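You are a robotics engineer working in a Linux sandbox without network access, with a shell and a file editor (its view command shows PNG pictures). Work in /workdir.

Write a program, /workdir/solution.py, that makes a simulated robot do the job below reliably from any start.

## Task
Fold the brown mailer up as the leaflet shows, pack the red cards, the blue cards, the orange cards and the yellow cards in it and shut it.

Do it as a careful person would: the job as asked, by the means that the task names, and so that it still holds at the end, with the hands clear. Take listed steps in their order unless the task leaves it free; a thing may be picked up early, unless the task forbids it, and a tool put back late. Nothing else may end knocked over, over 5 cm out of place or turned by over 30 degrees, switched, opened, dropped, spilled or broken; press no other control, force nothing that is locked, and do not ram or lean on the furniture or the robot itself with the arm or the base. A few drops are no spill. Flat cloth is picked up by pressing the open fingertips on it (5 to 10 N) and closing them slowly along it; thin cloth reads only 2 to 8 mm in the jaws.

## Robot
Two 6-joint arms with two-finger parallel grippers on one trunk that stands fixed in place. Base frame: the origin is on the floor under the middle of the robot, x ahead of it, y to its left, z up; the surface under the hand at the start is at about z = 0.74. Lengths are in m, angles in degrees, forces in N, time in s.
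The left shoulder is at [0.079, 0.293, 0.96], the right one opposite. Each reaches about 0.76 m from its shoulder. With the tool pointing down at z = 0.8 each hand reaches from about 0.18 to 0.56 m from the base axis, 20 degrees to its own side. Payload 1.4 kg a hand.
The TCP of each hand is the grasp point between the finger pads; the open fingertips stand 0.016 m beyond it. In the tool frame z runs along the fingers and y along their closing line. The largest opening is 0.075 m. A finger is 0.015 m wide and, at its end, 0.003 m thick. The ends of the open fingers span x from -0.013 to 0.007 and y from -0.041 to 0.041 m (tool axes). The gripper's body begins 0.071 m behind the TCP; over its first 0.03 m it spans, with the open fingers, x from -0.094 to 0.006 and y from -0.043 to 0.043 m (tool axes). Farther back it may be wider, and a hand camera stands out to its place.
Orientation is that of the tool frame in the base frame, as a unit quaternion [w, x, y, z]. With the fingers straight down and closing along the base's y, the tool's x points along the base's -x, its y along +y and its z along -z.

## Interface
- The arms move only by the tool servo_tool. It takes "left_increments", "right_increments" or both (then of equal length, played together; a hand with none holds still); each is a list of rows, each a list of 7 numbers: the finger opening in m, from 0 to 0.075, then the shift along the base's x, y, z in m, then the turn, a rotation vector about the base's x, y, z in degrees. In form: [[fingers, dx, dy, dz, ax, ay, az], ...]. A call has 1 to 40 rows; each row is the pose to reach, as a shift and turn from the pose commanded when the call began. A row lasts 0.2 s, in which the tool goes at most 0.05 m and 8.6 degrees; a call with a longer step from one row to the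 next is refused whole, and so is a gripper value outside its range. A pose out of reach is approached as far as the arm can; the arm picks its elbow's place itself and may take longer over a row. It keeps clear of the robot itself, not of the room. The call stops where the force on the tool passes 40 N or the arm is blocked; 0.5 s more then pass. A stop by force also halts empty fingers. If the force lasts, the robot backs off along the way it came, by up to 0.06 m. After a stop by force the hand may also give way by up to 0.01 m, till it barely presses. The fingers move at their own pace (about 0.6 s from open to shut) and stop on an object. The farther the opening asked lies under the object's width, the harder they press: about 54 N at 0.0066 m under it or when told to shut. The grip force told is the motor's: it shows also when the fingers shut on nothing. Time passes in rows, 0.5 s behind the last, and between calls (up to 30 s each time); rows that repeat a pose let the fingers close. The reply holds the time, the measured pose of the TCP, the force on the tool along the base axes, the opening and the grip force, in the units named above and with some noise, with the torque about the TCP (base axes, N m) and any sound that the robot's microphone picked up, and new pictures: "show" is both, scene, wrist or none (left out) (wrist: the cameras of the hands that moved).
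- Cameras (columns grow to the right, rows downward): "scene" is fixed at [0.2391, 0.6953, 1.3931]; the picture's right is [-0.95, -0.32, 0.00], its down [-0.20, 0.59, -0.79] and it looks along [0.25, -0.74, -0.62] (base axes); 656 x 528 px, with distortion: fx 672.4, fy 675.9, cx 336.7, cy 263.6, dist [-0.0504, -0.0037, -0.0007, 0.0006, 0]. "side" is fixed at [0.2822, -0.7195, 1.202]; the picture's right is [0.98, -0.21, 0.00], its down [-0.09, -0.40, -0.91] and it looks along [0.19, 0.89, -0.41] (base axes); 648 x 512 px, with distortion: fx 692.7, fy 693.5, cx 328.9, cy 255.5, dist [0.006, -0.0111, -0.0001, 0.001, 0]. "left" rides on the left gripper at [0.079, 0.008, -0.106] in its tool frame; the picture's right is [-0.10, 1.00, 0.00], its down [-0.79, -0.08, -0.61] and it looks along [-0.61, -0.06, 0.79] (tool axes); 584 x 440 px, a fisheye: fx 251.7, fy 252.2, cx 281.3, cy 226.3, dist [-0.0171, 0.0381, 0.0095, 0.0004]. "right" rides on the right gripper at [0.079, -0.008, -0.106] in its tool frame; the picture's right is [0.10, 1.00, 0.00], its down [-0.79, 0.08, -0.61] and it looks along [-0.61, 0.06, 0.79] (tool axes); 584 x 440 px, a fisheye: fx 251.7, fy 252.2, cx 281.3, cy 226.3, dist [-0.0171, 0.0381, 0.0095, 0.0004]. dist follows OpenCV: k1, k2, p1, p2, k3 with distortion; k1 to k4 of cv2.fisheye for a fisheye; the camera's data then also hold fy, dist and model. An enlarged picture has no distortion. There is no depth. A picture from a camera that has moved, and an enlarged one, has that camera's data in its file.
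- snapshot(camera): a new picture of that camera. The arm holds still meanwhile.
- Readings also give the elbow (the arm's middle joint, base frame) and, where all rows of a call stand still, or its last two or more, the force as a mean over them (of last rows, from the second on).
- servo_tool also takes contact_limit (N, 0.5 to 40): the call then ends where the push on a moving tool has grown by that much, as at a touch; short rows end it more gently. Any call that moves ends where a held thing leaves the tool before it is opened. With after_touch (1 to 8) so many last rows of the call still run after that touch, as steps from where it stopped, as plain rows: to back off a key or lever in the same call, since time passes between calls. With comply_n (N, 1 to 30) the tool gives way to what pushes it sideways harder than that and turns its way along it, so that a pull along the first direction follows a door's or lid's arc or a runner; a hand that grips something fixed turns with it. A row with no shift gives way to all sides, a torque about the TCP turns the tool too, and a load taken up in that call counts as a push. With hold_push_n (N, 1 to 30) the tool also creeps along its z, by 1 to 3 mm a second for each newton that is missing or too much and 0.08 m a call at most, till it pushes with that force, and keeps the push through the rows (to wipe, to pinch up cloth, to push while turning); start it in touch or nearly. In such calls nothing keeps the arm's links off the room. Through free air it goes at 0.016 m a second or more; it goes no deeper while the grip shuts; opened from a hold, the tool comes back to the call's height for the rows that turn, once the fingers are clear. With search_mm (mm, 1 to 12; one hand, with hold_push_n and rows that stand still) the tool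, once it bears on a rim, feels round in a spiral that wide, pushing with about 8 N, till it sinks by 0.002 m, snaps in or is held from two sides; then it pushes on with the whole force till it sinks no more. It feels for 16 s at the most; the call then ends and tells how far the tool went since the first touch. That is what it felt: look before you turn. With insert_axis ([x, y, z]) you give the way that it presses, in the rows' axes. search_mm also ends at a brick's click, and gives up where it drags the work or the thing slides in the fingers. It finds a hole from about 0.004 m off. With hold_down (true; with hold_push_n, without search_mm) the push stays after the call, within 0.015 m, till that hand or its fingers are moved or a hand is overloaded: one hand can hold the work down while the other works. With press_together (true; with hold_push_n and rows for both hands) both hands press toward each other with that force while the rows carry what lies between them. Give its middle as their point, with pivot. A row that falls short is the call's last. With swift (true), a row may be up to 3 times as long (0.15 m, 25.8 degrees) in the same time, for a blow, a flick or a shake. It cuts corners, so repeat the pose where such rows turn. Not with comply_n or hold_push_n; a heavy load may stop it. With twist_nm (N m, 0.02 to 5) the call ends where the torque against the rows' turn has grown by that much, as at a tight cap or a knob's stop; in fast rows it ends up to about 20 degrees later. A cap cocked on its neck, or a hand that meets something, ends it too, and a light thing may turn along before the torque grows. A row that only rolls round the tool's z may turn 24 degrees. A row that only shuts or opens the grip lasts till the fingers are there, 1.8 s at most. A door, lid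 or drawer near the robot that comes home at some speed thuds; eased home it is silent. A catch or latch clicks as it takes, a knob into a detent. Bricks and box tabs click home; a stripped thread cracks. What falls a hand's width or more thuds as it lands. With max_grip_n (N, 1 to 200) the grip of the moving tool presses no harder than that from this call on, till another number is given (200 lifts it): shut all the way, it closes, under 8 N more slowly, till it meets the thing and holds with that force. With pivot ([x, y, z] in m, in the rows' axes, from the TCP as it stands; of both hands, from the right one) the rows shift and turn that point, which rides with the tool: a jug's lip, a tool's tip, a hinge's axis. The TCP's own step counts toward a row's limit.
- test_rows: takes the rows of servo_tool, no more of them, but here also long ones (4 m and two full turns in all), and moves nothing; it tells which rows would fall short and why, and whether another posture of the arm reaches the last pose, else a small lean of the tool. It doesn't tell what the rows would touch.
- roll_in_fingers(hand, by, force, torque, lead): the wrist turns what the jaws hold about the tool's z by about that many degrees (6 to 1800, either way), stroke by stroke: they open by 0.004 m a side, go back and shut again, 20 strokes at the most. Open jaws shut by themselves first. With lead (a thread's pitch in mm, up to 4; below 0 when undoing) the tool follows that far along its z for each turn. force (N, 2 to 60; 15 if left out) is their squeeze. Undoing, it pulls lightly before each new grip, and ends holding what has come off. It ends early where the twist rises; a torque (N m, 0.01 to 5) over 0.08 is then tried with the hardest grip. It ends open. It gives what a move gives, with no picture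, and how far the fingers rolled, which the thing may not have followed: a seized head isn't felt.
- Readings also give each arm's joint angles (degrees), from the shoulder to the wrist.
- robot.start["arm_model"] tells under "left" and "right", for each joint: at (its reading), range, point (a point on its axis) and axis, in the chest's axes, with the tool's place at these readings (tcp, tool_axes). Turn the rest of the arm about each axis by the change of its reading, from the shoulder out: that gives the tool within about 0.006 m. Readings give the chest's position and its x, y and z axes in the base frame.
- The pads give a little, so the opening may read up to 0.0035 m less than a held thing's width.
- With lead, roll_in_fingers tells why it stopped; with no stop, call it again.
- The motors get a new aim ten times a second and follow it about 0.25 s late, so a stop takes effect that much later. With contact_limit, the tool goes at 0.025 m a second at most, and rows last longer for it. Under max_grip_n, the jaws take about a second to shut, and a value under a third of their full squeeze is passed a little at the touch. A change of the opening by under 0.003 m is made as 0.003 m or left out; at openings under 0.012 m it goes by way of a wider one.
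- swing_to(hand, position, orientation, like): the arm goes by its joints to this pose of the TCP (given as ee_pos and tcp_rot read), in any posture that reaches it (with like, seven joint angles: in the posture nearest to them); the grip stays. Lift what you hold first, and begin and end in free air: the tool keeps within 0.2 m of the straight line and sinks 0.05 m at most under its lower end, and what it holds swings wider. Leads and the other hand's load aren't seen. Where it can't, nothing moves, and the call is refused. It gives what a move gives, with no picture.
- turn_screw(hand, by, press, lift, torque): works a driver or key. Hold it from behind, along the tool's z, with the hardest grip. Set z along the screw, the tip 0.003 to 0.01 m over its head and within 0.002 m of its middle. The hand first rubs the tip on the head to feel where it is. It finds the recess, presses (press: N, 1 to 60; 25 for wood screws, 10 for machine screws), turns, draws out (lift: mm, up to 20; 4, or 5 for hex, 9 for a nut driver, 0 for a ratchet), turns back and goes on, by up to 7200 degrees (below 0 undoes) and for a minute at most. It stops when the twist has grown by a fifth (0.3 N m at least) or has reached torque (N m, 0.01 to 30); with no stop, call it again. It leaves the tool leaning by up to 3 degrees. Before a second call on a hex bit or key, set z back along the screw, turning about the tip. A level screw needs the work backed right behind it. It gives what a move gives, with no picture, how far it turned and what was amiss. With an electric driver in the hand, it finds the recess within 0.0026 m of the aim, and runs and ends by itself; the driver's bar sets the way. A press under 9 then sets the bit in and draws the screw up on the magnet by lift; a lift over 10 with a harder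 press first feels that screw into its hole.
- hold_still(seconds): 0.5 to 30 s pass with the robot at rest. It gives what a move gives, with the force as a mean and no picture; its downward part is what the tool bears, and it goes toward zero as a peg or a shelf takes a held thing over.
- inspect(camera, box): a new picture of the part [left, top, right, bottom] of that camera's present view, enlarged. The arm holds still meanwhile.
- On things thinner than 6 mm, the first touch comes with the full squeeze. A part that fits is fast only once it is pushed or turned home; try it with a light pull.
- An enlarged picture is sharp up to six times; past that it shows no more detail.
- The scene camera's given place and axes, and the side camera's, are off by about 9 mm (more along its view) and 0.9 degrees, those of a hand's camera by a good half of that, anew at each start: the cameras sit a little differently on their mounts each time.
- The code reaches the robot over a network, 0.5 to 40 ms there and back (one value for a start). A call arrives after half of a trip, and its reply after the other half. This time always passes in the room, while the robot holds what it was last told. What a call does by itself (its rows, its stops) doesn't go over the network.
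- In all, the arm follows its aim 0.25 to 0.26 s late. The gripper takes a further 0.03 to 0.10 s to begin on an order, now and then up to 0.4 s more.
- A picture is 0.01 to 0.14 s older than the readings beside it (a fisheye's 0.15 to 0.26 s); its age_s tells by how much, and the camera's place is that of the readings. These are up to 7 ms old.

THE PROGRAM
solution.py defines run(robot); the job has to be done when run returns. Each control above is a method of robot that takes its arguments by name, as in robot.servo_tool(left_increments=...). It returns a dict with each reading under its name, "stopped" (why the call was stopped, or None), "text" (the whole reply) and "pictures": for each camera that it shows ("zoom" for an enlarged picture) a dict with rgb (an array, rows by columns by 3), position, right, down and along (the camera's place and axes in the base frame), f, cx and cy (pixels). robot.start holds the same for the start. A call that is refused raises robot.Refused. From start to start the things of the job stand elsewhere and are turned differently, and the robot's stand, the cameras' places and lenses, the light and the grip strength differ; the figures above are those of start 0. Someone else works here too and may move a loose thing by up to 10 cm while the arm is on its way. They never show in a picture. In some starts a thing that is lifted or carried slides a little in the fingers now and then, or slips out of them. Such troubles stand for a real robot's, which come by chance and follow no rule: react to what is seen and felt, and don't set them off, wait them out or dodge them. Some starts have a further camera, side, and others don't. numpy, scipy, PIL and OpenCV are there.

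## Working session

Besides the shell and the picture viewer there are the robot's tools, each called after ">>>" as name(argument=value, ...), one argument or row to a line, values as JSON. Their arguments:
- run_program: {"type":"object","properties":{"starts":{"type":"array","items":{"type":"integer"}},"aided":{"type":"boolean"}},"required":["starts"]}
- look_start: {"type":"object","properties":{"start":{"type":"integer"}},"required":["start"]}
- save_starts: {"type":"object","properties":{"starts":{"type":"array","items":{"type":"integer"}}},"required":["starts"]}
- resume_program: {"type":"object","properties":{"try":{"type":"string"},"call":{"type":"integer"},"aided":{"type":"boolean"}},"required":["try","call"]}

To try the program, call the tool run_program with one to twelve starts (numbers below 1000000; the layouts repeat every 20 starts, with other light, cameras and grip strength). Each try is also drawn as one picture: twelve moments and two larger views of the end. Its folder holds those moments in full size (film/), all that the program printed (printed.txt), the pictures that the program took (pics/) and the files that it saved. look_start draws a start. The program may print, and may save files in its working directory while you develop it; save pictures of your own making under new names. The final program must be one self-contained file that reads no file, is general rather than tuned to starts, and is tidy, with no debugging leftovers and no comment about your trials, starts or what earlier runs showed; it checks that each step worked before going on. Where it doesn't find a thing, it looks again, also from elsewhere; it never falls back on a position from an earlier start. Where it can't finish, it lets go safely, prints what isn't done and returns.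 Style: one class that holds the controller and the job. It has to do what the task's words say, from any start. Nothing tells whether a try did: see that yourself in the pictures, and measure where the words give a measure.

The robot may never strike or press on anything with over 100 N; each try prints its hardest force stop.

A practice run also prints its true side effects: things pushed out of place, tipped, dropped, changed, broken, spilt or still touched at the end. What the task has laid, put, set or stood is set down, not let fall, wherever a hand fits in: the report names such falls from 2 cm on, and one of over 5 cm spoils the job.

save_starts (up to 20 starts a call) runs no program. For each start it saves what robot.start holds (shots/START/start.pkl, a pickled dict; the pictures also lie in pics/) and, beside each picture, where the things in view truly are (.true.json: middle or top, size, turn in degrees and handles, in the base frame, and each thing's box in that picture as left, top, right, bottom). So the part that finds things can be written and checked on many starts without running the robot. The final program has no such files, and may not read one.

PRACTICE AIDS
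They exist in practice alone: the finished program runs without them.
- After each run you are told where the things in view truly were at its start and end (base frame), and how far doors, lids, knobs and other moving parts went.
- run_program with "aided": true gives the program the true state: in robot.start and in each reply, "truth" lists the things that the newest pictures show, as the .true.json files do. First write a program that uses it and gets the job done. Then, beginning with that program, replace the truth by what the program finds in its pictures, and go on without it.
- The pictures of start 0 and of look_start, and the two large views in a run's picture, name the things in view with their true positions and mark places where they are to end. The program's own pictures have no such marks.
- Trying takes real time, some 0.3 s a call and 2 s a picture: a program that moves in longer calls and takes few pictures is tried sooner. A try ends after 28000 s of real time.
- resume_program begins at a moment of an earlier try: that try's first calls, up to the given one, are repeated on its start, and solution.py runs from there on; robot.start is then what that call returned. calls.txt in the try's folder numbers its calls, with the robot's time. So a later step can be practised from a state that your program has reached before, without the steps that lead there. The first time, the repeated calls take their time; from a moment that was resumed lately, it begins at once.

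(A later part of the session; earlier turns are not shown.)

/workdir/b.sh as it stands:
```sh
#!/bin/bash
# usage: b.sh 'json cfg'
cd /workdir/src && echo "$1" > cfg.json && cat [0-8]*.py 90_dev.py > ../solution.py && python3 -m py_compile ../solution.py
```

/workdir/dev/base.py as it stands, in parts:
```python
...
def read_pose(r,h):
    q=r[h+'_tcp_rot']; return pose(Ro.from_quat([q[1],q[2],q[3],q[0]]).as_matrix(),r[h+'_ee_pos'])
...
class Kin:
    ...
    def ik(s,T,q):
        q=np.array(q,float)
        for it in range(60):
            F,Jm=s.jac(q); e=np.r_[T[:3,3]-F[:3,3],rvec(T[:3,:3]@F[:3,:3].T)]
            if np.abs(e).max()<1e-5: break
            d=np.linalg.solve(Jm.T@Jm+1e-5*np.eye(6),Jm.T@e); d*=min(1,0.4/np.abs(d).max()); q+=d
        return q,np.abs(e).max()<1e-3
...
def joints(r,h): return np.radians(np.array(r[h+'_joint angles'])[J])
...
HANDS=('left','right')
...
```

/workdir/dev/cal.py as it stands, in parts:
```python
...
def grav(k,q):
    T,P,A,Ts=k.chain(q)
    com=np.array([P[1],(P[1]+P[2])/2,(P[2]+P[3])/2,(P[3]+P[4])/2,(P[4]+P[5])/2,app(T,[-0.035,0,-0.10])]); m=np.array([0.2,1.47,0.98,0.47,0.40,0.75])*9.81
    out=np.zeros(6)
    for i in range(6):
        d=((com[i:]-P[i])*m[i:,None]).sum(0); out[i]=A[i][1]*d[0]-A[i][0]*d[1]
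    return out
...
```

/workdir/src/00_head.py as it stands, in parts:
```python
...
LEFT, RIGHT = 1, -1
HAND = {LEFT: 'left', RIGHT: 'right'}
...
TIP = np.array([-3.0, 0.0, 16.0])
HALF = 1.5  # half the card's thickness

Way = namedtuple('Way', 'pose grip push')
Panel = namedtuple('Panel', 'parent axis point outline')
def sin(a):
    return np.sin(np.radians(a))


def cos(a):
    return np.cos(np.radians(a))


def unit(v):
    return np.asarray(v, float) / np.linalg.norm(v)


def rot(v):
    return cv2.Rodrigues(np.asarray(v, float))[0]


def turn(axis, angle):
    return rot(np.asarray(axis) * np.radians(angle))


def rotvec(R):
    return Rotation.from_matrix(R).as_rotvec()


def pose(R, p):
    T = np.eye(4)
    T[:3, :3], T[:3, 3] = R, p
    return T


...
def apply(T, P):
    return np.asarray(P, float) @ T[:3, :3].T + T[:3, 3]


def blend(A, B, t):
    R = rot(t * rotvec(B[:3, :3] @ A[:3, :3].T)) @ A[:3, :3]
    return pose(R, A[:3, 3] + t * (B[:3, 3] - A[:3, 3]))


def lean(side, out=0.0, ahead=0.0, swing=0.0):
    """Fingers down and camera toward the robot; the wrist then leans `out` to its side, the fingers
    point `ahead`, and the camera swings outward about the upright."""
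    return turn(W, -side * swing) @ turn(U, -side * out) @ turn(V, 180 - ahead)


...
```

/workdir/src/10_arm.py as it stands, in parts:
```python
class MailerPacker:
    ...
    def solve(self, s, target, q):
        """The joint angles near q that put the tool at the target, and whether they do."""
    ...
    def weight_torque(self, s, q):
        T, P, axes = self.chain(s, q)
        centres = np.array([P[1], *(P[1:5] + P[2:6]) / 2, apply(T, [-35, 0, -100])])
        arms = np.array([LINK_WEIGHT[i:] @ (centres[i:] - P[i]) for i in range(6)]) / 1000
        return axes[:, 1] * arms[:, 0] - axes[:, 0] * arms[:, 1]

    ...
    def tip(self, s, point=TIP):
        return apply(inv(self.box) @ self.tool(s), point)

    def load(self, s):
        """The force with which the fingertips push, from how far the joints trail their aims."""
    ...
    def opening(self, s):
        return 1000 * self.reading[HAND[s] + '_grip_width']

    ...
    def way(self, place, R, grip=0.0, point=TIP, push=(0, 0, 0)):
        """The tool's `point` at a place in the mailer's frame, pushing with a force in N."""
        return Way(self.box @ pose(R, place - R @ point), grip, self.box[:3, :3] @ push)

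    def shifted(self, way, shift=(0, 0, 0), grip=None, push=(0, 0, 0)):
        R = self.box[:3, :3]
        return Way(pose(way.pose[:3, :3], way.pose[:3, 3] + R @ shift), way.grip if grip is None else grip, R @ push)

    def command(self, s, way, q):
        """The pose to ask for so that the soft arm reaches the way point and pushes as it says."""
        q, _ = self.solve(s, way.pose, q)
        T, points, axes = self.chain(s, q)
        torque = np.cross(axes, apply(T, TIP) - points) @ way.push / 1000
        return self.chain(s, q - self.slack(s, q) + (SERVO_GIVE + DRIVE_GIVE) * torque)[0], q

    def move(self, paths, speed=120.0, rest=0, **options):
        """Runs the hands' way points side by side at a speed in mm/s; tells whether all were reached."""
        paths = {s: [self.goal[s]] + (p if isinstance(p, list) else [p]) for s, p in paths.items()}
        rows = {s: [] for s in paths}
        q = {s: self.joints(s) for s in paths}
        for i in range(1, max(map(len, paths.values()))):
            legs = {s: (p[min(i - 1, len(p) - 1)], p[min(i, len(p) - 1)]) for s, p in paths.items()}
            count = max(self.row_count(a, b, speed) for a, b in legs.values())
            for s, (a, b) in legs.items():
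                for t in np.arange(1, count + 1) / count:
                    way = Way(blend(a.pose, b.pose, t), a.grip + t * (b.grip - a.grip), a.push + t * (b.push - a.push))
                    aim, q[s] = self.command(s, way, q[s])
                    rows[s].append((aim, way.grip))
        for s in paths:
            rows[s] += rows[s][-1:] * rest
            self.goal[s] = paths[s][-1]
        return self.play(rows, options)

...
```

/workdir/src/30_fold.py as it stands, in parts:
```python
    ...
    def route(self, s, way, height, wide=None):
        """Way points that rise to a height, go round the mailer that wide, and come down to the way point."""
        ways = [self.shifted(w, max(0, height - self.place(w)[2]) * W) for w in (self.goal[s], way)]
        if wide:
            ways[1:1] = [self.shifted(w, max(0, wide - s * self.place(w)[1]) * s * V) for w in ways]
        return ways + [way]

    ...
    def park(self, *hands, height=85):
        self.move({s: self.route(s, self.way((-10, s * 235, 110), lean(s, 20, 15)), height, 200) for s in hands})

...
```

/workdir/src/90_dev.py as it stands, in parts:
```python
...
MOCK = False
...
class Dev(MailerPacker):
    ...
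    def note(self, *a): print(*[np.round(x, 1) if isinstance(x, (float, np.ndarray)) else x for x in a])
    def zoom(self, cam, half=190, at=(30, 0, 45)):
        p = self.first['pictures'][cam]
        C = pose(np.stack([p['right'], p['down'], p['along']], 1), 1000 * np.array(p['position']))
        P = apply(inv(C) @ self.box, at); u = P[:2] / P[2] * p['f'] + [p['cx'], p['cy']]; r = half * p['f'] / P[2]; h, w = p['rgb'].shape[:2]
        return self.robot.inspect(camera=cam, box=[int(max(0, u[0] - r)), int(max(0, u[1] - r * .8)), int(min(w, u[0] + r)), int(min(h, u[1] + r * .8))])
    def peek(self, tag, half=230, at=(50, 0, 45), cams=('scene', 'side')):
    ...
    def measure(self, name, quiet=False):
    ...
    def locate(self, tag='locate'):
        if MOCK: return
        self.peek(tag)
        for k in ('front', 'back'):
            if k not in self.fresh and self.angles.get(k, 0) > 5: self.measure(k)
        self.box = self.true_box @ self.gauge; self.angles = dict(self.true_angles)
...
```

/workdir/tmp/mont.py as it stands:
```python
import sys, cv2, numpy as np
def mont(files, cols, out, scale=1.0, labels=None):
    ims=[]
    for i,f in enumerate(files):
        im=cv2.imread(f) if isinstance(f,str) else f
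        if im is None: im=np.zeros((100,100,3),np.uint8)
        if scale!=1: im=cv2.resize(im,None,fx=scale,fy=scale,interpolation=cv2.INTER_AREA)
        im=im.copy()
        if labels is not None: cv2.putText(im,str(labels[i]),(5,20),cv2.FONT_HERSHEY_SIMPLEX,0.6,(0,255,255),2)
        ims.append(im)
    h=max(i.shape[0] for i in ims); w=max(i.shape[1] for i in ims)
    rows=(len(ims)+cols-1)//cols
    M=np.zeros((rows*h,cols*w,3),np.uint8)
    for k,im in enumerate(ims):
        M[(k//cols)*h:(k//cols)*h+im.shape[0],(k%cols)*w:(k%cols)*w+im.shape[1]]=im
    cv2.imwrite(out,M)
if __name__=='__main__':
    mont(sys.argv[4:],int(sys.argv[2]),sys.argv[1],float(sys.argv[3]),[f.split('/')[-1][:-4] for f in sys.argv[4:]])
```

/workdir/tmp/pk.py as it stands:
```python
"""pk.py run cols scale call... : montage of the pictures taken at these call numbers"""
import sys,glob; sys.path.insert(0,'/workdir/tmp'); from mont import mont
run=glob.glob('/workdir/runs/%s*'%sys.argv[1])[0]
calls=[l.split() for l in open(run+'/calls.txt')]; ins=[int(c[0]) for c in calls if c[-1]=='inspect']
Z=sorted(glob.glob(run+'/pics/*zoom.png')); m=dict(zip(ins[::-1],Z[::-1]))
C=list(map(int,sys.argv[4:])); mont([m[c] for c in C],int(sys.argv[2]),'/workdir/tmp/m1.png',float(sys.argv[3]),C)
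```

```bash
cd /workdir; cut -c1-220 runs/036_start14/printed.txt | head -24; cat runs/036_start14/calls.txt | head -30
```

```text
#6 t12 locate:  off [26.5 -0.6  0. ] -0.1 tilt 0
== checkpoint A call 6
pinch 48.8 48.8 -7.4
#13 t24 pinched:  off [2.  0.3 0. ] -0.4 tilt 0
#19 t44 pressed:  off [-0.6 -0.3  0. ] 0.0 tilt 0
#26 t113 flap:  off [-0. -0.  0.] 0.0 tilt 0
#28 t113 locate:  off [-0. -0.  0.] 0.0 tilt 0
== checkpoint flap call 28
NOTE 31 ['left hand out of reach, approached as far as the arm can: row 7 (row 7: joint 4 at its end (1 is at the shoulder); short by 0.006 m and 2.0 degrees)']
NOTE 32 ['left hand out of reach, approached as far as the arm can: row 1 (row 1: joint 4 at its end (1 is at the shoulder); short by 0.006 m and 2.0 degrees)']
flap grip 37.2
NOTE 33 ['left hand out of reach, approached as far as the arm can: row 1 (row 1: joint 4 at its end (1 is at the shoulder); short by 0.006 m and 2.0 degrees)']
#35 t125 swung:  off [-0.1 -0.1  0. ] 0.0 tilt 0
NOTE 36 ['left hand out of reach, approached as far as the arm can: row 1 (row 1: joint 4 at its end (1 is at the shoulder); short by 0.007 m and 4.0 degrees)']
NOTE 37 ['left hand out of reach, approached as far as the arm can: row 1 (row 1: joint 4 at its end (1 is at the shoulder); short by 0.006 m and 3.0 degrees)']
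NOTE 38 ['left hand out of reach, approached as far as the arm can: row 1 (row 1: joint 4 at its end (1 is at the shoulder); short by 0.005 m and 4.0 degrees)']
#40 t129 lid:  off [-0.1 -0.1  0. ] 0.0 tilt 0
#42 t129 locate:  off [-0.1 -0.1  0. ] 0.0 tilt 0
NOTE 43 ['left hand out of reach, approached as far as the arm can: row 2 (row 2: joint 4 at its end (1 is at the shoulder); short by 0.019 m and 0.0 degrees)']
#47 t140 pressed:  off [ 0.1 -0.1  0. ] 0.1 tilt 0
#50 t145 back wall:  off [ 0.1 -0.   0. ] 0.2 tilt 0
#54 t149 locate:  off [0.2 0.1 0. ] 0.1 tilt 0
== checkpoint lid call 54
#60 t159 locate:  off [-32.8  -1.9   0. ] 9.0 tilt 0
1 5.4 s servo_tool
2 7.0 s servo_tool
3 10.4 s servo_tool
4 12.1 s servo_tool
5 12.2 s inspect
6 12.2 s inspect
7 16.0 s servo_tool
8 17.9 s servo_tool
9 20.3 s servo_tool
10 21.8 s servo_tool
11 24.2 s servo_tool
12 24.2 s inspect
13 24.3 s inspect
14 30.0 s servo_tool
15 34.3 s servo_tool
16 36.8 s servo_tool
17 44.2 s servo_tool
18 44.2 s inspect
19 44.3 s inspect
20 74.8 s hold_still
21 105.3 s hold_still
22 108.5 s servo_tool
23 110.7 s servo_tool
24 113.3 s servo_tool
25 113.3 s inspect
26 113.4 s inspect
27 113.4 s inspect
28 113.5 s inspect
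29 117.8 s servo_tool
30 119.4 s servo_tool
```

```bash
cd /workdir; python3 - <<'EOF'
p='src/00_head.py'; t=open(p).read()
t=t.replace("Way = namedtuple('Way', 'pose grip push')","Way = namedtuple('Way', 'pose grip push at', defaults=[np.zeros(3), TIP])")
open(p,'w').write(t)
p='src/10_arm.py'; t=open(p).read()
t=t.replace("return Way(pose(way.pose[:3, :3], way.pose[:3, 3] + R @ shift), way.grip if grip is None else grip, R @ push)","return Way(pose(way.pose[:3, :3], way.pose[:3, 3] + R @ shift), way.grip if grip is None else grip, R @ push, way.at)")
t=t.replace("torque = np.cross(axes, apply(T, TIP) - points) @ way.push / 1000","torque = np.cross(axes, apply(T, way.at) - points) @ way.push / 1000")
t=t.replace("way = Way(blend(a.pose, b.pose, t), a.grip + t * (b.grip - a.grip), a.push + t * (b.push - a.push))","way = Way(blend(a.pose, b.pose, t), *(x + t * (y - x) for x, y in zip(a[1:], b[1:])))")
open(p,'w').write(t)
EOF
cat > src/x1.txt <<'EOF'
s=LEFT
def pinch(edge,inward,R,length,force,share,angle=36):
    across, axis = V * np.sign(inward @ R[:, 1]), np.cross(W, inward)
    foot = edge + 70 * inward + HALF * W
    def at(a, grip, push=0.0, more=0):
        d = foot - edge - length * ((1 - cos(a)) * inward + sin(a) * W) + HALF * W
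        roll = np.degrees(np.arctan2(-d[2], d @ inward)) + more
        span = 75 if grip == 75 else np.linalg.norm(d)
        return j.way(foot, turn(axis, roll) @ R, grip, TIP + 6 * U + across * span / 2, -push * W)._replace(at=TIP+6*U+across*span*(share-.5))
    tips=lambda:(j.opening(s),j.tip(s,TIP+6*U+across*j.opening(s)/2),j.tip(s,TIP+6*U-across*j.opening(s)/2))
    j.move({s: j.route(s, j.shifted(at(0, 75), 10 * W), 0 if j.goal[s].grip == 75 else 75)})
    j.move({s: at(0, 75)}, speed=50, rest=1); j.note('touch',*tips())
    j.move({s: at(0, 75, force)}, speed=50, rest=1); j.note('down',*tips()); j.zoom('side',70,edge+30*inward)
    j.move({s: at(0, 20, force)}, speed=400, rest=7, max_grip_n=0.65 * force); j.note('shut',*tips()); j.zoom('side',70,edge+30*inward)
    if j.opening(s)>length:
        j.move({s: [at(a, 20, force, 5) for a in np.linspace(0, angle, 5)[1:]]}, speed=50, rest=1); j.note('rolled',*tips())
    j.move({s: j.goal[s]._replace(grip=75)}, speed=400, rest=3, max_grip_n=200)
    loose = j.shifted(j.goal[s])
    j.move({s: [loose, j.shifted(loose, 12 * W - 6 * inward), j.shifted(at(0, 75), 40 * W - 8 * inward)]}, speed=80)
    print(j.measure('flap')); j.locate()
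def slide(target,N,D):
    def spot(s, box, height=0.0, push=(0, 0, 0)):
        R = turn(W, np.degrees(rotvec(box[:3, :3])[2]) / 3) @ lean(s, 0, 36, 90)
        return Way(pose(R, apply(box, (20, s * 72, HALF + height)) - R @ (TIP + 6 * U)), 0, np.array(push, float))
    j.move({s: j.route(s, spot(s, j.box, 9), 75) for s in HAND})
    j.move({s: [spot(s, j.box), spot(s, j.box, 0, -N * W)] for s in HAND}, speed=40, rest=1)
    j.note('from',j.tip(LEFT),j.tip(RIGHT))
    drag = {s: D * unit((spot(s, target).pose - spot(s, j.box).pose)[:3, 3] + 1e-6) - N * W for s in HAND}
    j.move({s: [spot(s, blend(j.box, target, t), 0, drag[s]) for t in np.linspace(0, 1, 5)[1:]] for s in HAND}, speed=50, rest=1)
    j.box = target; j.note('to',j.tip(LEFT),j.tip(RIGHT),j.load(LEFT),j.load(RIGHT))
    j.move({s: [spot(s, target), spot(s, target, 75)] for s in HAND}, speed=80); j.locate()
slide(pose(np.eye(3),[380,10,741.5]),3,2.5)
slide(pose(np.eye(3),[275,10,741.5]),3,2.5)
j.park(RIGHT)
for share in (0.5,0.75,0.9):
    pinch(np.array([298,40,0.]),-U,lean(s,0,36,90),51.4,24,share)
    if j.true_angles.get('flap',0)>5: break
EOF
./b.sh '{"resume":["036_start14","A"],"steps":["exec(open(\"/workdir/src/x1.txt\").read())"]}'
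```

```text
(no output)
```

>>> resume_program(
  try="036_start14",
  call=6,
  aided=true,
)

```text
start 14: the program ran to its end; ended at 67 s after 46 calls; force stops 0; side effects: none; picture: runs/037_start14/film.png
truly, at the start (base frame, m): brown mailer middle [0.387, -0.012, 0.741], turned -91.0 degrees; red cards middle [0.493, 0.213, 0.749], turned 0.0 degrees; brown mailer inside top [0.391, -0.012, 0.743], turned -91.0 degrees; blue cards middle [0.595, -0.2, 0.749], turned 2.0 degrees; orange cards middle [0.585, 0.191, 0.749], turned 10.0 degrees; yellow cards middle [0.673, -0.243, 0.749], turned -17.0 degrees; pink ticket roll middle [0.288, -0.433, 0.755], turned -65.0 degrees; pink ticket roll middle [0.36, -0.432, 0.755], turned -15.0 degrees; pink ticket roll middle [0.422, -0.388, 0.755], turned 10.0 degrees; pink ticket roll middle [0.284, -0.36, 0.755], turned -90.0 degrees; pink ticket roll middle [0.356, -0.358, 0.755], turned -40.0 degrees; peg stand middle [0.547, -0.39, 0.767], turned -90.0 degrees; brown mailer right inner wall middle [0.384, -0.198, 0.741], turned to 0.0 degrees (shut 90.0, open 0.0); brown mailer left inner wall middle [0.391, 0.175, 0.741], turned to 0.0 degrees (shut 90.0, open 0.0); brown mailer right wall top middle [0.385, -0.167, 0.741], turned to 0.0 degrees (shut 90.0, open 0.0); brown mailer left wall top middle [0.39, 0.143, 0.741], turned to 0.0 degrees (shut 90.0, open 0.0)
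truly, at the end (base frame, m): brown mailer middle [0.313, 0.013, 0.742], turned -91.0 degrees; red cards middle [0.493, 0.213, 0.749], turned 0.0 degrees; brown mailer inside top [0.317, 0.012, 0.743], turned -91.0 degrees; blue cards middle [0.595, -0.2, 0.749], turned 2.0 degrees; orange cards middle [0.585, 0.191, 0.749], turned 10.0 degrees; yellow cards middle [0.673, -0.243, 0.749], turned -17.0 degrees; brown mailer tuck flap middle [0.585, 0.007, 0.742], turned to -0.0 degrees (shut 90.0, open 0.0); brown mailer left lid wing middle [0.501, 0.112, 0.742], turned to 0.0 degrees (shut 90.0, open 0.0); brown mailer lid middle [0.497, 0.009, 0.742], turned to 0.0 degrees (shut 90.0, open 0.0); brown mailer right inner wall middle [0.309, -0.174, 0.742], turned to 0.0 degrees (shut 90.0, open 0.0); brown mailer right wall top middle [0.31, -0.142, 0.742], turned to 0.0 degrees (shut 90.0, open 0.0); brown mailer back wall middle [0.406, 0.011, 0.742], turned to -0.0 degrees (shut 90.0, open 0.0); brown mailer right outer wall middle [0.31, -0.11, 0.742], turned to 0.0 degrees (shut 90.0, open 0.0); pink ticket roll middle [0.284, -0.36, 0.755], turned -90.0 degrees; brown mailer right lid wing middle [0.497, -0.095, 0.742], turned to 0.0 degrees (shut 90.0, open 0.0); brown mailer left back ear middle [0.407, 0.129, 0.742], turned to 0.0 degrees (shut 90.0, open 0.0)
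truly, parts that move: brown mailer right inner wall turns from 90 (shut) to 0 (open) degrees: 0 at the start, 0 to 0 on the way, 0 at the end; brown mailer left inner wall turns from 90 (shut) to 0 (open) degrees: 0 at the start, 0 to 0 on the way, -0 at the end; brown mailer right wall top turns from 90 (shut) to 0 (open) degrees: 0 at the start, 0 to 0 on the way, 0 at the end; brown mailer left wall top turns from 90 (shut) to 0 (open) degrees: 0 at the start, 0 to 0 on the way, 0 at the end; brown mailer right outer wall turns from 90 (shut) to 0 (open) degrees: 0 at the start, 0 to 0 on the way, 0 at the end; brown mailer left outer wall turns from 90 (shut) to 0 (open) degrees: 0 at the start, 0 to 0 on the way, 0 at the end; brown mailer right back ear turns from 90 (shut) to 0 (open) degrees: 0 at the start, 0 to 0 on the way, 0 at the end; brown mailer left back ear turns from 90 (shut) to 0 (open) degrees: 0 at the start, 0 to 0 on the way, 0 at the end
from [18.2 66.5  6.5] [ 19.4 -66.7   8.3]
to [30.7 67.8  5.5] [ 29.9 -69.6   7.1] [ 1.1  0.2 -1.8] [ 1.7  0.9 -3.5]
#12 t20 locate:  off [-26.   -1.4   0. ] 0.3 tilt 0
from [18.5 68.5  5.7] [ 20.3 -67.4   6.7]
to [21.7 68.5  7.5] [ 28.1 -63.9   8.7] [-2.2 -2.  -6.8] [-3.5 -0.2 -3.7]
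#18 t27 locate:  off [23.7  2.5  0. ] -0.6 tilt 0
touch 74.8 [226.8  39.6   7. ] [301.5  39.7   4.3]
down 74.6 [223.3  44.1  -4.1] [297.8  42.7  -7.4]
shut 46.6 [245.5  42.7  -6.9] [292.   42.3  -7.5]
    flap -0.1 -0.1
#30 t46 locate:  off [1.9 0.3 0. ] -0.4 tilt 0
touch 74.8 [231.   38.5   9.4] [305.8  38.9   6.5]
down 74.1 [226.7  46.6  -2.5] [300.8  43.9  -4.5]
shut 50.6 [242.6  45.5  -6.1] [293.2  44.7  -6.3]
    flap -0.1 -0.1
#41 t56 locate:  off [ 1.2 -0.2  0. ] 0.3 tilt 0
touch 74.8 [226.4  39.2  10.6] [301.1  39.    7. ]
down 74.1 [222.6  47.4  -3. ] [296.6  44.4  -5.3]
shut 49.7 [241.7  46.1  -6. ] [291.4  44.6  -6.1]
    flap -0.0 -0.0
#52 t67 locate:  off [1.9 0.5 0. ] -0.3 tilt 0
```

```bash
cd /workdir; ls runs/037_start14/pics | head -30; python3 tmp/pk.py 037 2 0.8 22 24
```

```text
009_zoom.json
009_zoom.png
015_zoom.json
015_zoom.png
016_zoom.json
016_zoom.png
022_zoom.json
022_zoom.png
023_zoom.json
023_zoom.png
030_zoom.json
030_zoom.png
032_zoom.json
032_zoom.png
036_zoom.json
036_zoom.png
037_zoom.json
037_zoom.png
038_zoom.json
038_zoom.png
042_zoom.json
042_zoom.png
045_zoom.json
045_zoom.png
048_zoom.json
048_zoom.png
049_zoom.json
049_zoom.png
050_zoom.json
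050_zoom.pngTraceback (most recent call last):
  File "/workdir/tmp/pk.py", line 6, in <module>
    C=list(map(int,sys.argv[4:])); mont([m[c] for c in C],int(sys.argv[2]),'/workdir/tmp/m1.png',float(sys.argv[3]),C)
                                         ~^^^
KeyError: 22
```

```bash
cd /workdir; python3 - <<'EOF'
p='src/90_dev.py'; t=open(p).read()
t=t.replace("        return self.robot.inspect(camera=cam, box=[int(max(0, u[0] - r)), int(max(0, u[1] - r * .8)), int(min(w, u[0] + r)), int(min(h, u[1] + r * .8))])",
"""        out = self.robot.inspect(camera=cam, box=[int(max(0, u[0] - r)), int(max(0, u[1] - r * .8)), int(min(w, u[0] + r)), int(min(h, u[1] + r * .8))])
        if not MOCK: cv2.imwrite('z%d.jpg' % self.robot.n, out['pictures']['zoom']['rgb'][..., ::-1])
        return out""")
open(p,'w').write(t)
EOF
cat > tmp/pk.py <<'EOF'
"""pk.py run cols scale call... : montage of the zooms taken at these call numbers"""
import sys,glob; sys.path.insert(0,'/workdir/tmp'); from mont import mont
run=glob.glob('/workdir/runs/%s*'%sys.argv[1])[0]
C=list(map(int,sys.argv[4:])); mont([run+'/z%d.jpg'%c for c in C],int(sys.argv[2]),'/workdir/tmp/m1.png',float(sys.argv[3]),C)
EOF
grep -n inspect runs/037_start14/calls.txt | tr '\n' ' '; python3 tmp/mont.py tmp/m1.png 2 0.8 runs/037_start14/pics/022_zoom.png runs/037_start14/pics/023_zoom.png
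```

```text
5:5 12.2 s inspect 6:6 12.2 s inspect 11:11 19.7 s inspect 12:12 19.7 s inspect 17:17 27.2 s inspect 18:18 27.3 s inspect 23:23 38.9 s inspect 25:25 41.6 s inspect 28:28 45.5 s inspect 29:29 45.6 s inspect 30:30 45.6 s inspect 34:34 49.7 s inspect 36:36 52.3 s inspect 39:39 56.3 s inspect 40:40 56.3 s inspect 41:41 56.4 s inspect 45:45 60.5 s inspect 47:47 63.1 s inspect 50:50 67.0 s inspect 51:51 67.1 s inspect 52:52 67.1 s inspect 
```

View /workdir/tmp/m1.png

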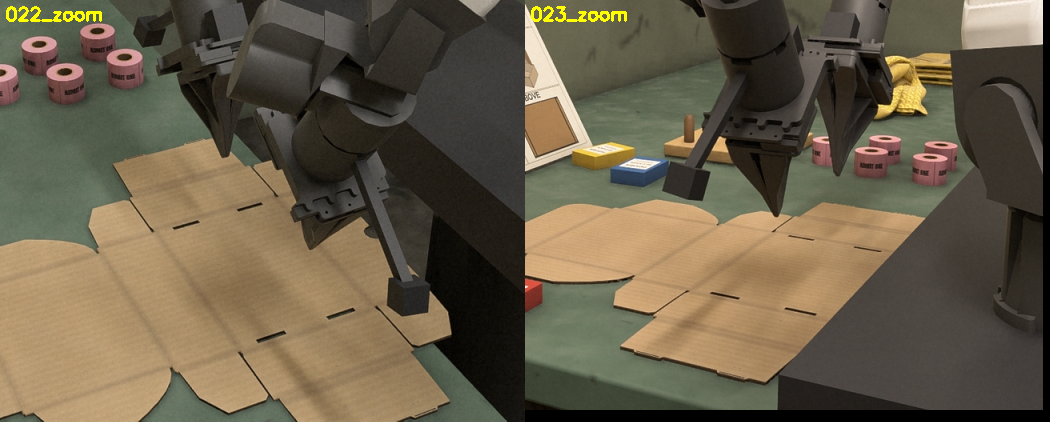

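```bash
cd /workdir; python3 tmp/mont.py tmp/m1.png 2 0.8 runs/037_start14/pics/030_zoom.png runs/037_start14/pics/032_zoom.png runs/037_start14/pics/042_zoom.png runs/037_start14/pics/045_zoom.png
```

```text
(no output)
```

View /workdir/tmp/m1.png

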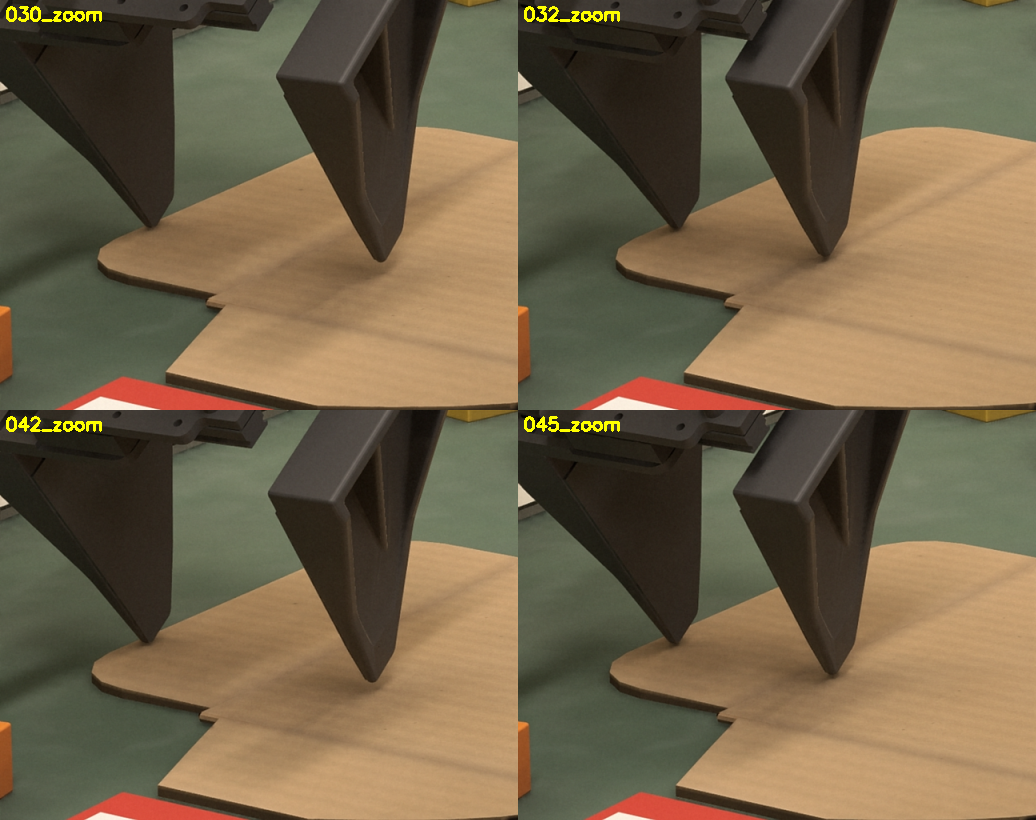

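```bash
cd /workdir; cat dev/cal.py | head -30; cat > tmp/f1.py <<'EOF'
exec(open('/workdir/dev/base.py').read()); exec(open('/workdir/dev/cal.py').read())
np.set_printoptions(precision=2,suppress=True,linewidth=170)
for s in (14,5,2):
    D=pickle.load(open(f'/workdir/runs/004_start{s}/log.pkl','rb'))
    for h in HANDS:
        K=Kin(D['start'],h); E=[];G=[];Dr=[];qp=None
        for e in D['log']:
            if e['cam']!=h: continue
            q,_=K.ik(read_pose(e['r'],h),joints(e['r'],h)); qc,_=K.ik(e['cmd'][h],q)
            if qp is not None and np.abs(qc-qp).max()>1e-3: E.append(np.degrees(qc-q)); G.append(grav(K,q)); Dr.append(np.degrees(qc-qp))
            qp=qc
        E,G,Dr=map(np.array,(E,G,Dr)); out=[]
        for i in range(6):
            d=np.clip(Dr[:,i]/1.0,-1,1); A=np.c_[d,G[:,i],np.ones(len(d))]
            x=np.linalg.lstsq(A,E[:,i],rcond=None)[0]; out.append('j%d fr %.2f g %.2f c %.2f sd %.2f/%.2f'%(i,*x,(E[:,i]-A@x).std(),E[:,i].std()))
        print(s,h,len(E)); print('   '+'\n   '.join(out))
EOF
python3 tmp/f1.py
```

```text
from scipy.optimize import least_squares
def grav(k,q):
    T,P,A,Ts=k.chain(q)
    com=np.array([P[1],(P[1]+P[2])/2,(P[2]+P[3])/2,(P[3]+P[4])/2,(P[4]+P[5])/2,app(T,[-0.035,0,-0.10])]); m=np.array([0.2,1.47,0.98,0.47,0.40,0.75])*9.81
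    out=np.zeros(6)
    for i in range(6):
        d=((com[i:]-P[i])*m[i:,None]).sum(0); out[i]=A[i][1]*d[0]-A[i][0]*d[1]
    return out
def se(x): return pose(rot(x[3:]),x[:3])
SAG=np.radians([0,0.04,0.14,0.5,0.5,0.5])
TIP=np.array([-0.003,0,0.016])
class Ctl2(Ctl):
    def setup(s,cal): s.cal=cal
    def true_q(s,h,q): return q+s.cal[h][:6]+(SAG+s.cal[h][6:12])*grav(s.kin[h],q)
    def true(s,h):
        q,_=s.kin[h].ik(s.T(h),s.q(h)); return s.kin[h].fk(s.true_q(h,q))
    def to_cmd(s,h,way):
        k=s.kin[h]; q=s.q(h); out=[]
        for T in way:
            q,ok=k.ik(T,q); m=k.margin(q)
            qr=q-(s.true_q(h,q)-q); out.append(k.fk(qr))
        return out
    def go(s,h,way,**kw):
        if isinstance(way,np.ndarray): way=[way]
        return s.move(h,s.to_cmd(h,way),**kw)
    def tool(s,tip,z,x,pt=TIP):
        R=frame(z,x); return s.M@pose(R,np.array(tip)/1000-R@pt)
    def tip(s,h,pt=TIP): return app(inv(s.M)@s.true(h),pt)*1000
    def st(s,h,tag=''):
        print(tag,h[0],'tip',s.tip(h).round(1),'lag',((s.cmd[h][:3,3]-s.T(h)[:3,3])*1000).round(1),'F',s.r.get(h+'_mean force',s.r[h+'_wrist_force']),'t',s.r['t'])
14 left 21
   j0 fr 0.05 g 0.00 c 0.01 sd 0.14/0.14
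   j1 fr 0.08 g 0.05 c -0.43 sd 0.37/0.41
   j2 fr 0.18 g 0.23 c -1.41 sd 0.47/0.50
   j3 fr 0.07 g -0.45 c 0.23 sd 0.29/0.36
   j4 fr 0.10 g -0.27 c 0.01 sd 0.14/0.19
   j5 fr 0.09 g -0.96 c -0.13 sd 0.16/0.19
14 right 21
   j0 fr 0.02 g 0.00 c 0.05 sd 0.16/0.16
   j1 fr 0.14 g -0.01 c 0.14 sd 0.32/0.35
   j2 fr 0.06 g -0.25 c 1.21 sd 0.38/0.40
   j3 fr 0.18 g 0.51 c -0.14 sd 0.36/0.40
   j4 fr 0.09 g -0.22 c 0.02 sd 0.17/0.20
   j5 fr 0.18 g 2.16 c -0.03 sd 0.16/0.24
5 left 21
   j0 fr 0.07 g 0.00 c -0.01 sd 0.13/0.15
   j1 fr 0.16 g 0.02 c -0.07 sd 0.28/0.33
   j2 fr 0.09 g -0.03 c 0.10 sd 0.28/0.29
   j3 fr -0.04 g -0.19 c 0.07 sd 0.26/0.26
   j4 fr 0.08 g -0.27 c -0.01 sd 0.16/0.19
   j5 fr 0.14 g 2.32 c 0.03 sd 0.13/0.21
5 right 21
   j0 fr 0.04 g 0.00 c -0.01 sd 0.10/0.11
   j1 fr 0.20 g 0.00 c 0.10 sd 0.29/0.35
   j2 fr 0.12 g -0.27 c 1.19 sd 0.28/0.33
   j3 fr -0.01 g 0.04 c 0.10 sd 0.25/0.25
   j4 fr 0.06 g -0.59 c 0.00 sd 0.23/0.26
   j5 fr 0.16 g 0.11 c -0.03 sd 0.20/0.25
2 left 21
   j0 fr 0.04 g 0.00 c 0.01 sd 0.10/0.11
   j1 fr 0.03 g 0.09 c -0.86 sd 0.28/0.34
   j2 fr 0.08 g 0.02 c -0.18 sd 0.30/0.31
   j3 fr 0.13 g -0.12 c 0.08 sd 0.23/0.28
   j4 fr 0.14 g -0.14 c 0.05 sd 0.16/0.22
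   j5 fr 0.14 g -1.59 c 0.03 sd 0.12/0.18
2 right 21
   j0 fr 0.09 g 0.00 c -0.00 sd 0.12/0.15
   j1 fr 0.30 g -0.04 c 0.40 sd 0.26/0.38
   j2 fr 0.20 g 0.01 c -0.11 sd 0.28/0.34
   j3 fr 0.06 g -0.31 c 0.08 sd 0.25/0.31
   j4 fr 0.11 g 0.15 c -0.03 sd 0.18/0.20
   j5 fr 0.18 g -1.21 c -0.03 sd 0.10/0.21
```

```bash
cd /workdir; cat > src/x1.txt <<'EOF'
rng=np.random.default_rng(0); log=[]
for P,Rf in (((20,100,70),lambda s:lean(s,0,36,90)),((230,110,70),lambda s:lean(s,40,20))):
    j.move({s:j.way(np.array(P)*[1,s,1.],Rf(s)) for s in HAND})
    for k in range(14):
        q0={s:j.solve(s,j.aim[s],j.joints(s))[0] for s in HAND}
        j.move({s:j.way(np.array(P)*[1,s,1.]+rng.uniform(-20,20,3),rot(rng.uniform(-.08,.08,3))@Rf(s)) for s in HAND},speed=(25,50)[k%2],rest=1)
        for s in HAND:
            q=j.joints(s); qc=j.solve(s,j.aim[s],q)[0]; log.append((s,k%2,np.degrees(qc-q0[s]),np.degrees(qc-q),j.weight_torque(s,q)))
pickle.dump(log,open('fr.pkl','wb'))
EOF
./b.sh '{"steps":["exec(open(\"/workdir/src/x1.txt\").read())"]}'; python3 dev/mock2.py 14,5,2
```

```text
dry run done: 30 calls 56 s
```

>>> run_program(
  starts=[14,5],
  aided=true,
)

```text
start 14: the program ran to its end; ended at 59 s after 30 calls; force stops 0; side effects: none; picture: runs/038_start14/film.png
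truly, at the start (base frame, m): brown mailer middle [0.387, -0.012, 0.741], turned -91.0 degrees; red cards middle [0.493, 0.213, 0.749], turned 0.0 degrees; brown mailer inside top [0.391, -0.012, 0.743], turned -91.0 degrees; blue cards middle [0.595, -0.2, 0.749], turned 2.0 degrees; orange cards middle [0.585, 0.191, 0.749], turned 10.0 degrees; yellow cards middle [0.673, -0.243, 0.749], turned -17.0 degrees; pink ticket roll middle [0.288, -0.433, 0.755], turned -65.0 degrees; pink ticket roll middle [0.36, -0.432, 0.755], turned -15.0 degrees; pink ticket roll middle [0.422, -0.388, 0.755], turned 10.0 degrees; pink ticket roll middle [0.284, -0.36, 0.755], turned -90.0 degrees; pink ticket roll middle [0.356, -0.358, 0.755], turned -40.0 degrees; peg stand middle [0.547, -0.39, 0.767], turned -90.0 degrees; brown mailer right inner wall middle [0.384, -0.198, 0.741], turned to 0.0 degrees (shut 90.0, open 0.0); brown mailer left inner wall middle [0.391, 0.175, 0.741], turned to 0.0 degrees (shut 90.0, open 0.0); brown mailer right wall top middle [0.385, -0.167, 0.741], turned to 0.0 degrees (shut 90.0, open 0.0); brown mailer left wall top middle [0.39, 0.143, 0.741], turned to 0.0 degrees (shut 90.0, open 0.0)
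truly, at the end (base frame, m): brown mailer middle [0.387, -0.012, 0.741], turned -91.0 degrees; red cards middle [0.493, 0.213, 0.749], turned 0.0 degrees; brown mailer inside top [0.391, -0.012, 0.743], turned -91.0 degrees; blue cards middle [0.595, -0.2, 0.749], turned 2.0 degrees; orange cards middle [0.585, 0.191, 0.749], turned 10.0 degrees; yellow cards middle [0.673, -0.243, 0.749], turned -17.0 degrees; brown mailer left lid wing middle [0.575, 0.088, 0.741], turned to 0.0 degrees (shut 90.0, open 0.0); brown mailer right lid wing middle [0.572, -0.118, 0.741], turned to 0.0 degrees (shut 90.0, open 0.0); brown mailer tuck flap middle [0.66, -0.017, 0.741], turned to -0.0 degrees (shut 90.0, open 0.0); brown mailer lid middle [0.572, -0.015, 0.741], turned to -0.0 degrees (shut 90.0, open 0.0); brown mailer left back ear middle [0.481, 0.105, 0.741], turned to 0.0 degrees (shut 90.0, open 0.0); brown mailer right back ear middle [0.477, -0.132, 0.741], turned to 0.0 degrees (shut 90.0, open 0.0); mailer leaflet middle [0.819, -0.086, 0.873], turned -90.0 degrees; brown mailer back wall middle [0.481, -0.013, 0.741], turned to -0.0 degrees (shut 90.0, open 0.0); brown mailer left outer wall middle [0.39, 0.111, 0.741], turned to 0.0 degrees (shut 90.0, open 0.0); brown mailer left wall top middle [0.39, 0.143, 0.741], turned to 0.0 degrees (shut 90.0, open 0.0)
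truly, parts that move: brown mailer right inner wall turns from 90 (shut) to 0 (open) degrees: 0 at the start, 0 to 0 on the way, 0 at the end; brown mailer left inner wall turns from 90 (shut) to 0 (open) degrees: 0 at the start, 0 to 0 on the way, 0 at the end; brown mailer right wall top turns from 90 (shut) to 0 (open) degrees: 0 at the start, 0 to 0 on the way, 0 at the end; brown mailer left wall top turns from 90 (shut) to 0 (open) degrees: 0 at the start, 0 to 0 on the way, 0 at the end; brown mailer right outer wall turns from 90 (shut) to 0 (open) degrees: 0 at the start, 0 to 0 on the way, 0 at the end; brown mailer left outer wall turns from 90 (shut) to 0 (open) degrees: 0 at the start, 0 to 0 on the way, 0 at the end; brown mailer right back ear turns from 90 (shut) to 0 (open) degrees: 0 at the start, 0 to 0 on the way, 0 at the end; brown mailer left back ear turns from 90 (shut) to 0 (open) degrees: 0 at the start, 0 to 0 on the way, 0 at the end

start 5: the program ran to its end; ended at 58 s after 30 calls; force stops 0; side effects: none; picture: runs/038_start5/film.png
truly, at the start (base frame, m): brown mailer middle [0.296, 0.005, 0.741], turned -88.0 degrees; red cards middle [0.421, 0.218, 0.749], turned 1.0 degrees; brown mailer inside top [0.3, 0.005, 0.743], turned -88.0 degrees; blue cards middle [0.458, -0.214, 0.749], turned -128.0 degrees; orange cards middle [0.586, 0.201, 0.749], turned 42.0 degrees; yellow cards middle [0.581, -0.212, 0.749], turned 127.0 degrees; pink ticket roll middle [0.31, -0.432, 0.755], turned -15.0 degrees; pink ticket roll middle [0.238, -0.433, 0.755], turned -65.0 degrees; pink ticket roll middle [0.372, -0.388, 0.755], turned 10.0 degrees; pink ticket roll middle [0.306, -0.358, 0.755], turned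 -40.0 degrees; pink ticket roll middle [0.234, -0.36, 0.755], turned -90.0 degrees; peg stand middle [0.497, -0.39, 0.767], turned -90.0 degrees; brown mailer left inner wall middle [0.291, 0.192, 0.741], turned to 0.0 degrees (shut 90.0, open 0.0); brown mailer right inner wall middle [0.301, -0.182, 0.741], turned to 0.0 degrees (shut 90.0, open 0.0); brown mailer left wall top middle [0.292, 0.16, 0.741], turned to 0.0 degrees (shut 90.0, open 0.0); brown mailer right wall top middle [0.3, -0.15, 0.741], turned to 0.0 degrees (shut 90.0, open 0.0)
truly, at the end (base frame, m): brown mailer middle [0.296, 0.005, 0.741], turned -88.0 degrees; red cards middle [0.421, 0.218, 0.749], turned 1.0 degrees; brown mailer inside top [0.3, 0.005, 0.743], turned -88.0 degrees; blue cards middle [0.458, -0.214, 0.749], turned -128.0 degrees; orange cards middle [0.586, 0.201, 0.749], turned 42.0 degrees; yellow cards middle [0.581, -0.212, 0.749], turned 127.0 degrees; brown mailer left lid wing middle [0.479, 0.114, 0.741], turned to 0.0 degrees (shut 90.0, open 0.0); brown mailer right lid wing middle [0.485, -0.093, 0.741], turned to 0.0 degrees (shut 90.0, open 0.0); brown mailer tuck flap middle [0.568, 0.012, 0.741], turned to -0.0 degrees (shut 90.0, open 0.0); brown mailer lid middle [0.481, 0.01, 0.741], turned to -0.0 degrees (shut 90.0, open 0.0); brown mailer left back ear middle [0.385, 0.126, 0.741], turned to 0.0 degrees (shut 90.0, open 0.0); brown mailer right back ear middle [0.391, -0.111, 0.741], turned to 0.0 degrees (shut 90.0, open 0.0); brown mailer back wall middle [0.389, 0.008, 0.741], turned to -0.0 degrees (shut 90.0, open 0.0); mailer leaflet middle [0.756, -0.114, 0.873], turned -90.0 degrees; brown mailer left outer wall middle [0.293, 0.128,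 0.741], turned to 0.0 degrees (shut 90.0, open 0.0); brown mailer left wall top middle [0.292, 0.16, 0.741], turned to 0.0 degrees (shut 90.0, open 0.0)
truly, parts that move: brown mailer left inner wall turns from 90 (shut) to 0 (open) degrees: 0 at the start, 0 to 0 on the way, 0 at the end; brown mailer right inner wall turns from 90 (shut) to 0 (open) degrees: 0 at the start, 0 to 0 on the way, 0 at the end; brown mailer left wall top turns from 90 (shut) to 0 (open) degrees: 0 at the start, 0 to 0 on the way, 0 at the end; brown mailer right wall top turns from 90 (shut) to 0 (open) degrees: 0 at the start, 0 to 0 on the way, 0 at the end; brown mailer left outer wall turns from 90 (shut) to 0 (open) degrees: 0 at the start, 0 to 0 on the way, 0 at the end; brown mailer right outer wall turns from 90 (shut) to 0 (open) degrees: 0 at the start, 0 to 0 on the way, 0 at the end; brown mailer right back ear turns from 90 (shut) to 0 (open) degrees: 0 at the start, 0 to 0 on the way, 0 at the end; brown mailer left back ear turns from 90 (shut) to 0 (open) degrees: 0 at the start, 0 to 0 on the way, 0 at the end
```

```bash
cd /workdir; cat > tmp/f2.py <<'EOF'
import pickle,numpy as np
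for st in (14,5):
    L=pickle.load(open('/workdir/runs/038_start%d/fr.pkl'%st,'rb'))
    for s in (1,-1):
        for sp in (0,1):
            D,E,G=[np.array([l[k] for l in L if l[0]==s and l[1]==sp]) for k in (2,3,4)]
            o=[]
            for i in range(6):
                ok=np.abs(D[:,i])>1; x=E[ok,i]*np.sign(D[ok,i]); o.append('%.2f±%.2f'%(x.mean(),x.std()))
            print(st,s,(25,50)[sp],o)
EOF
python3 tmp/f2.py
```

```text
14 1 25 ['0.10±0.10', '0.62±0.46', '0.86±1.14', '0.42±0.58', '0.13±0.12', '0.16±0.14']
14 1 50 ['0.07±0.09', '0.29±0.39', '0.15±0.50', '0.14±0.39', '0.15±0.14', '0.07±0.19']
14 -1 25 ['0.12±0.10', '0.42±0.48', '0.35±1.00', '0.19±0.65', '0.28±0.13', '-0.01±0.17']
14 -1 50 ['0.20±0.05', '0.33±0.21', '0.34±0.55', '0.15±0.37', '0.27±0.17', '0.14±0.15']
5 1 25 ['0.12±0.09', '0.25±0.19', '0.20±0.15', '0.20±0.21', '0.20±0.12', '0.16±0.16']
5 1 50 ['0.15±0.09', '0.29±0.19', '0.23±0.21', '0.19±0.31', '0.35±0.11', '0.22±0.22']
5 -1 25 ['0.15±0.08', '0.28±0.13', '0.12±0.22', '0.15±0.23', '0.24±0.14', '0.10±0.16']
5 -1 50 ['0.09±0.06', '0.33±0.11', '0.33±0.22', '0.24±0.37', '0.30±0.11', '0.18±0.16']
```

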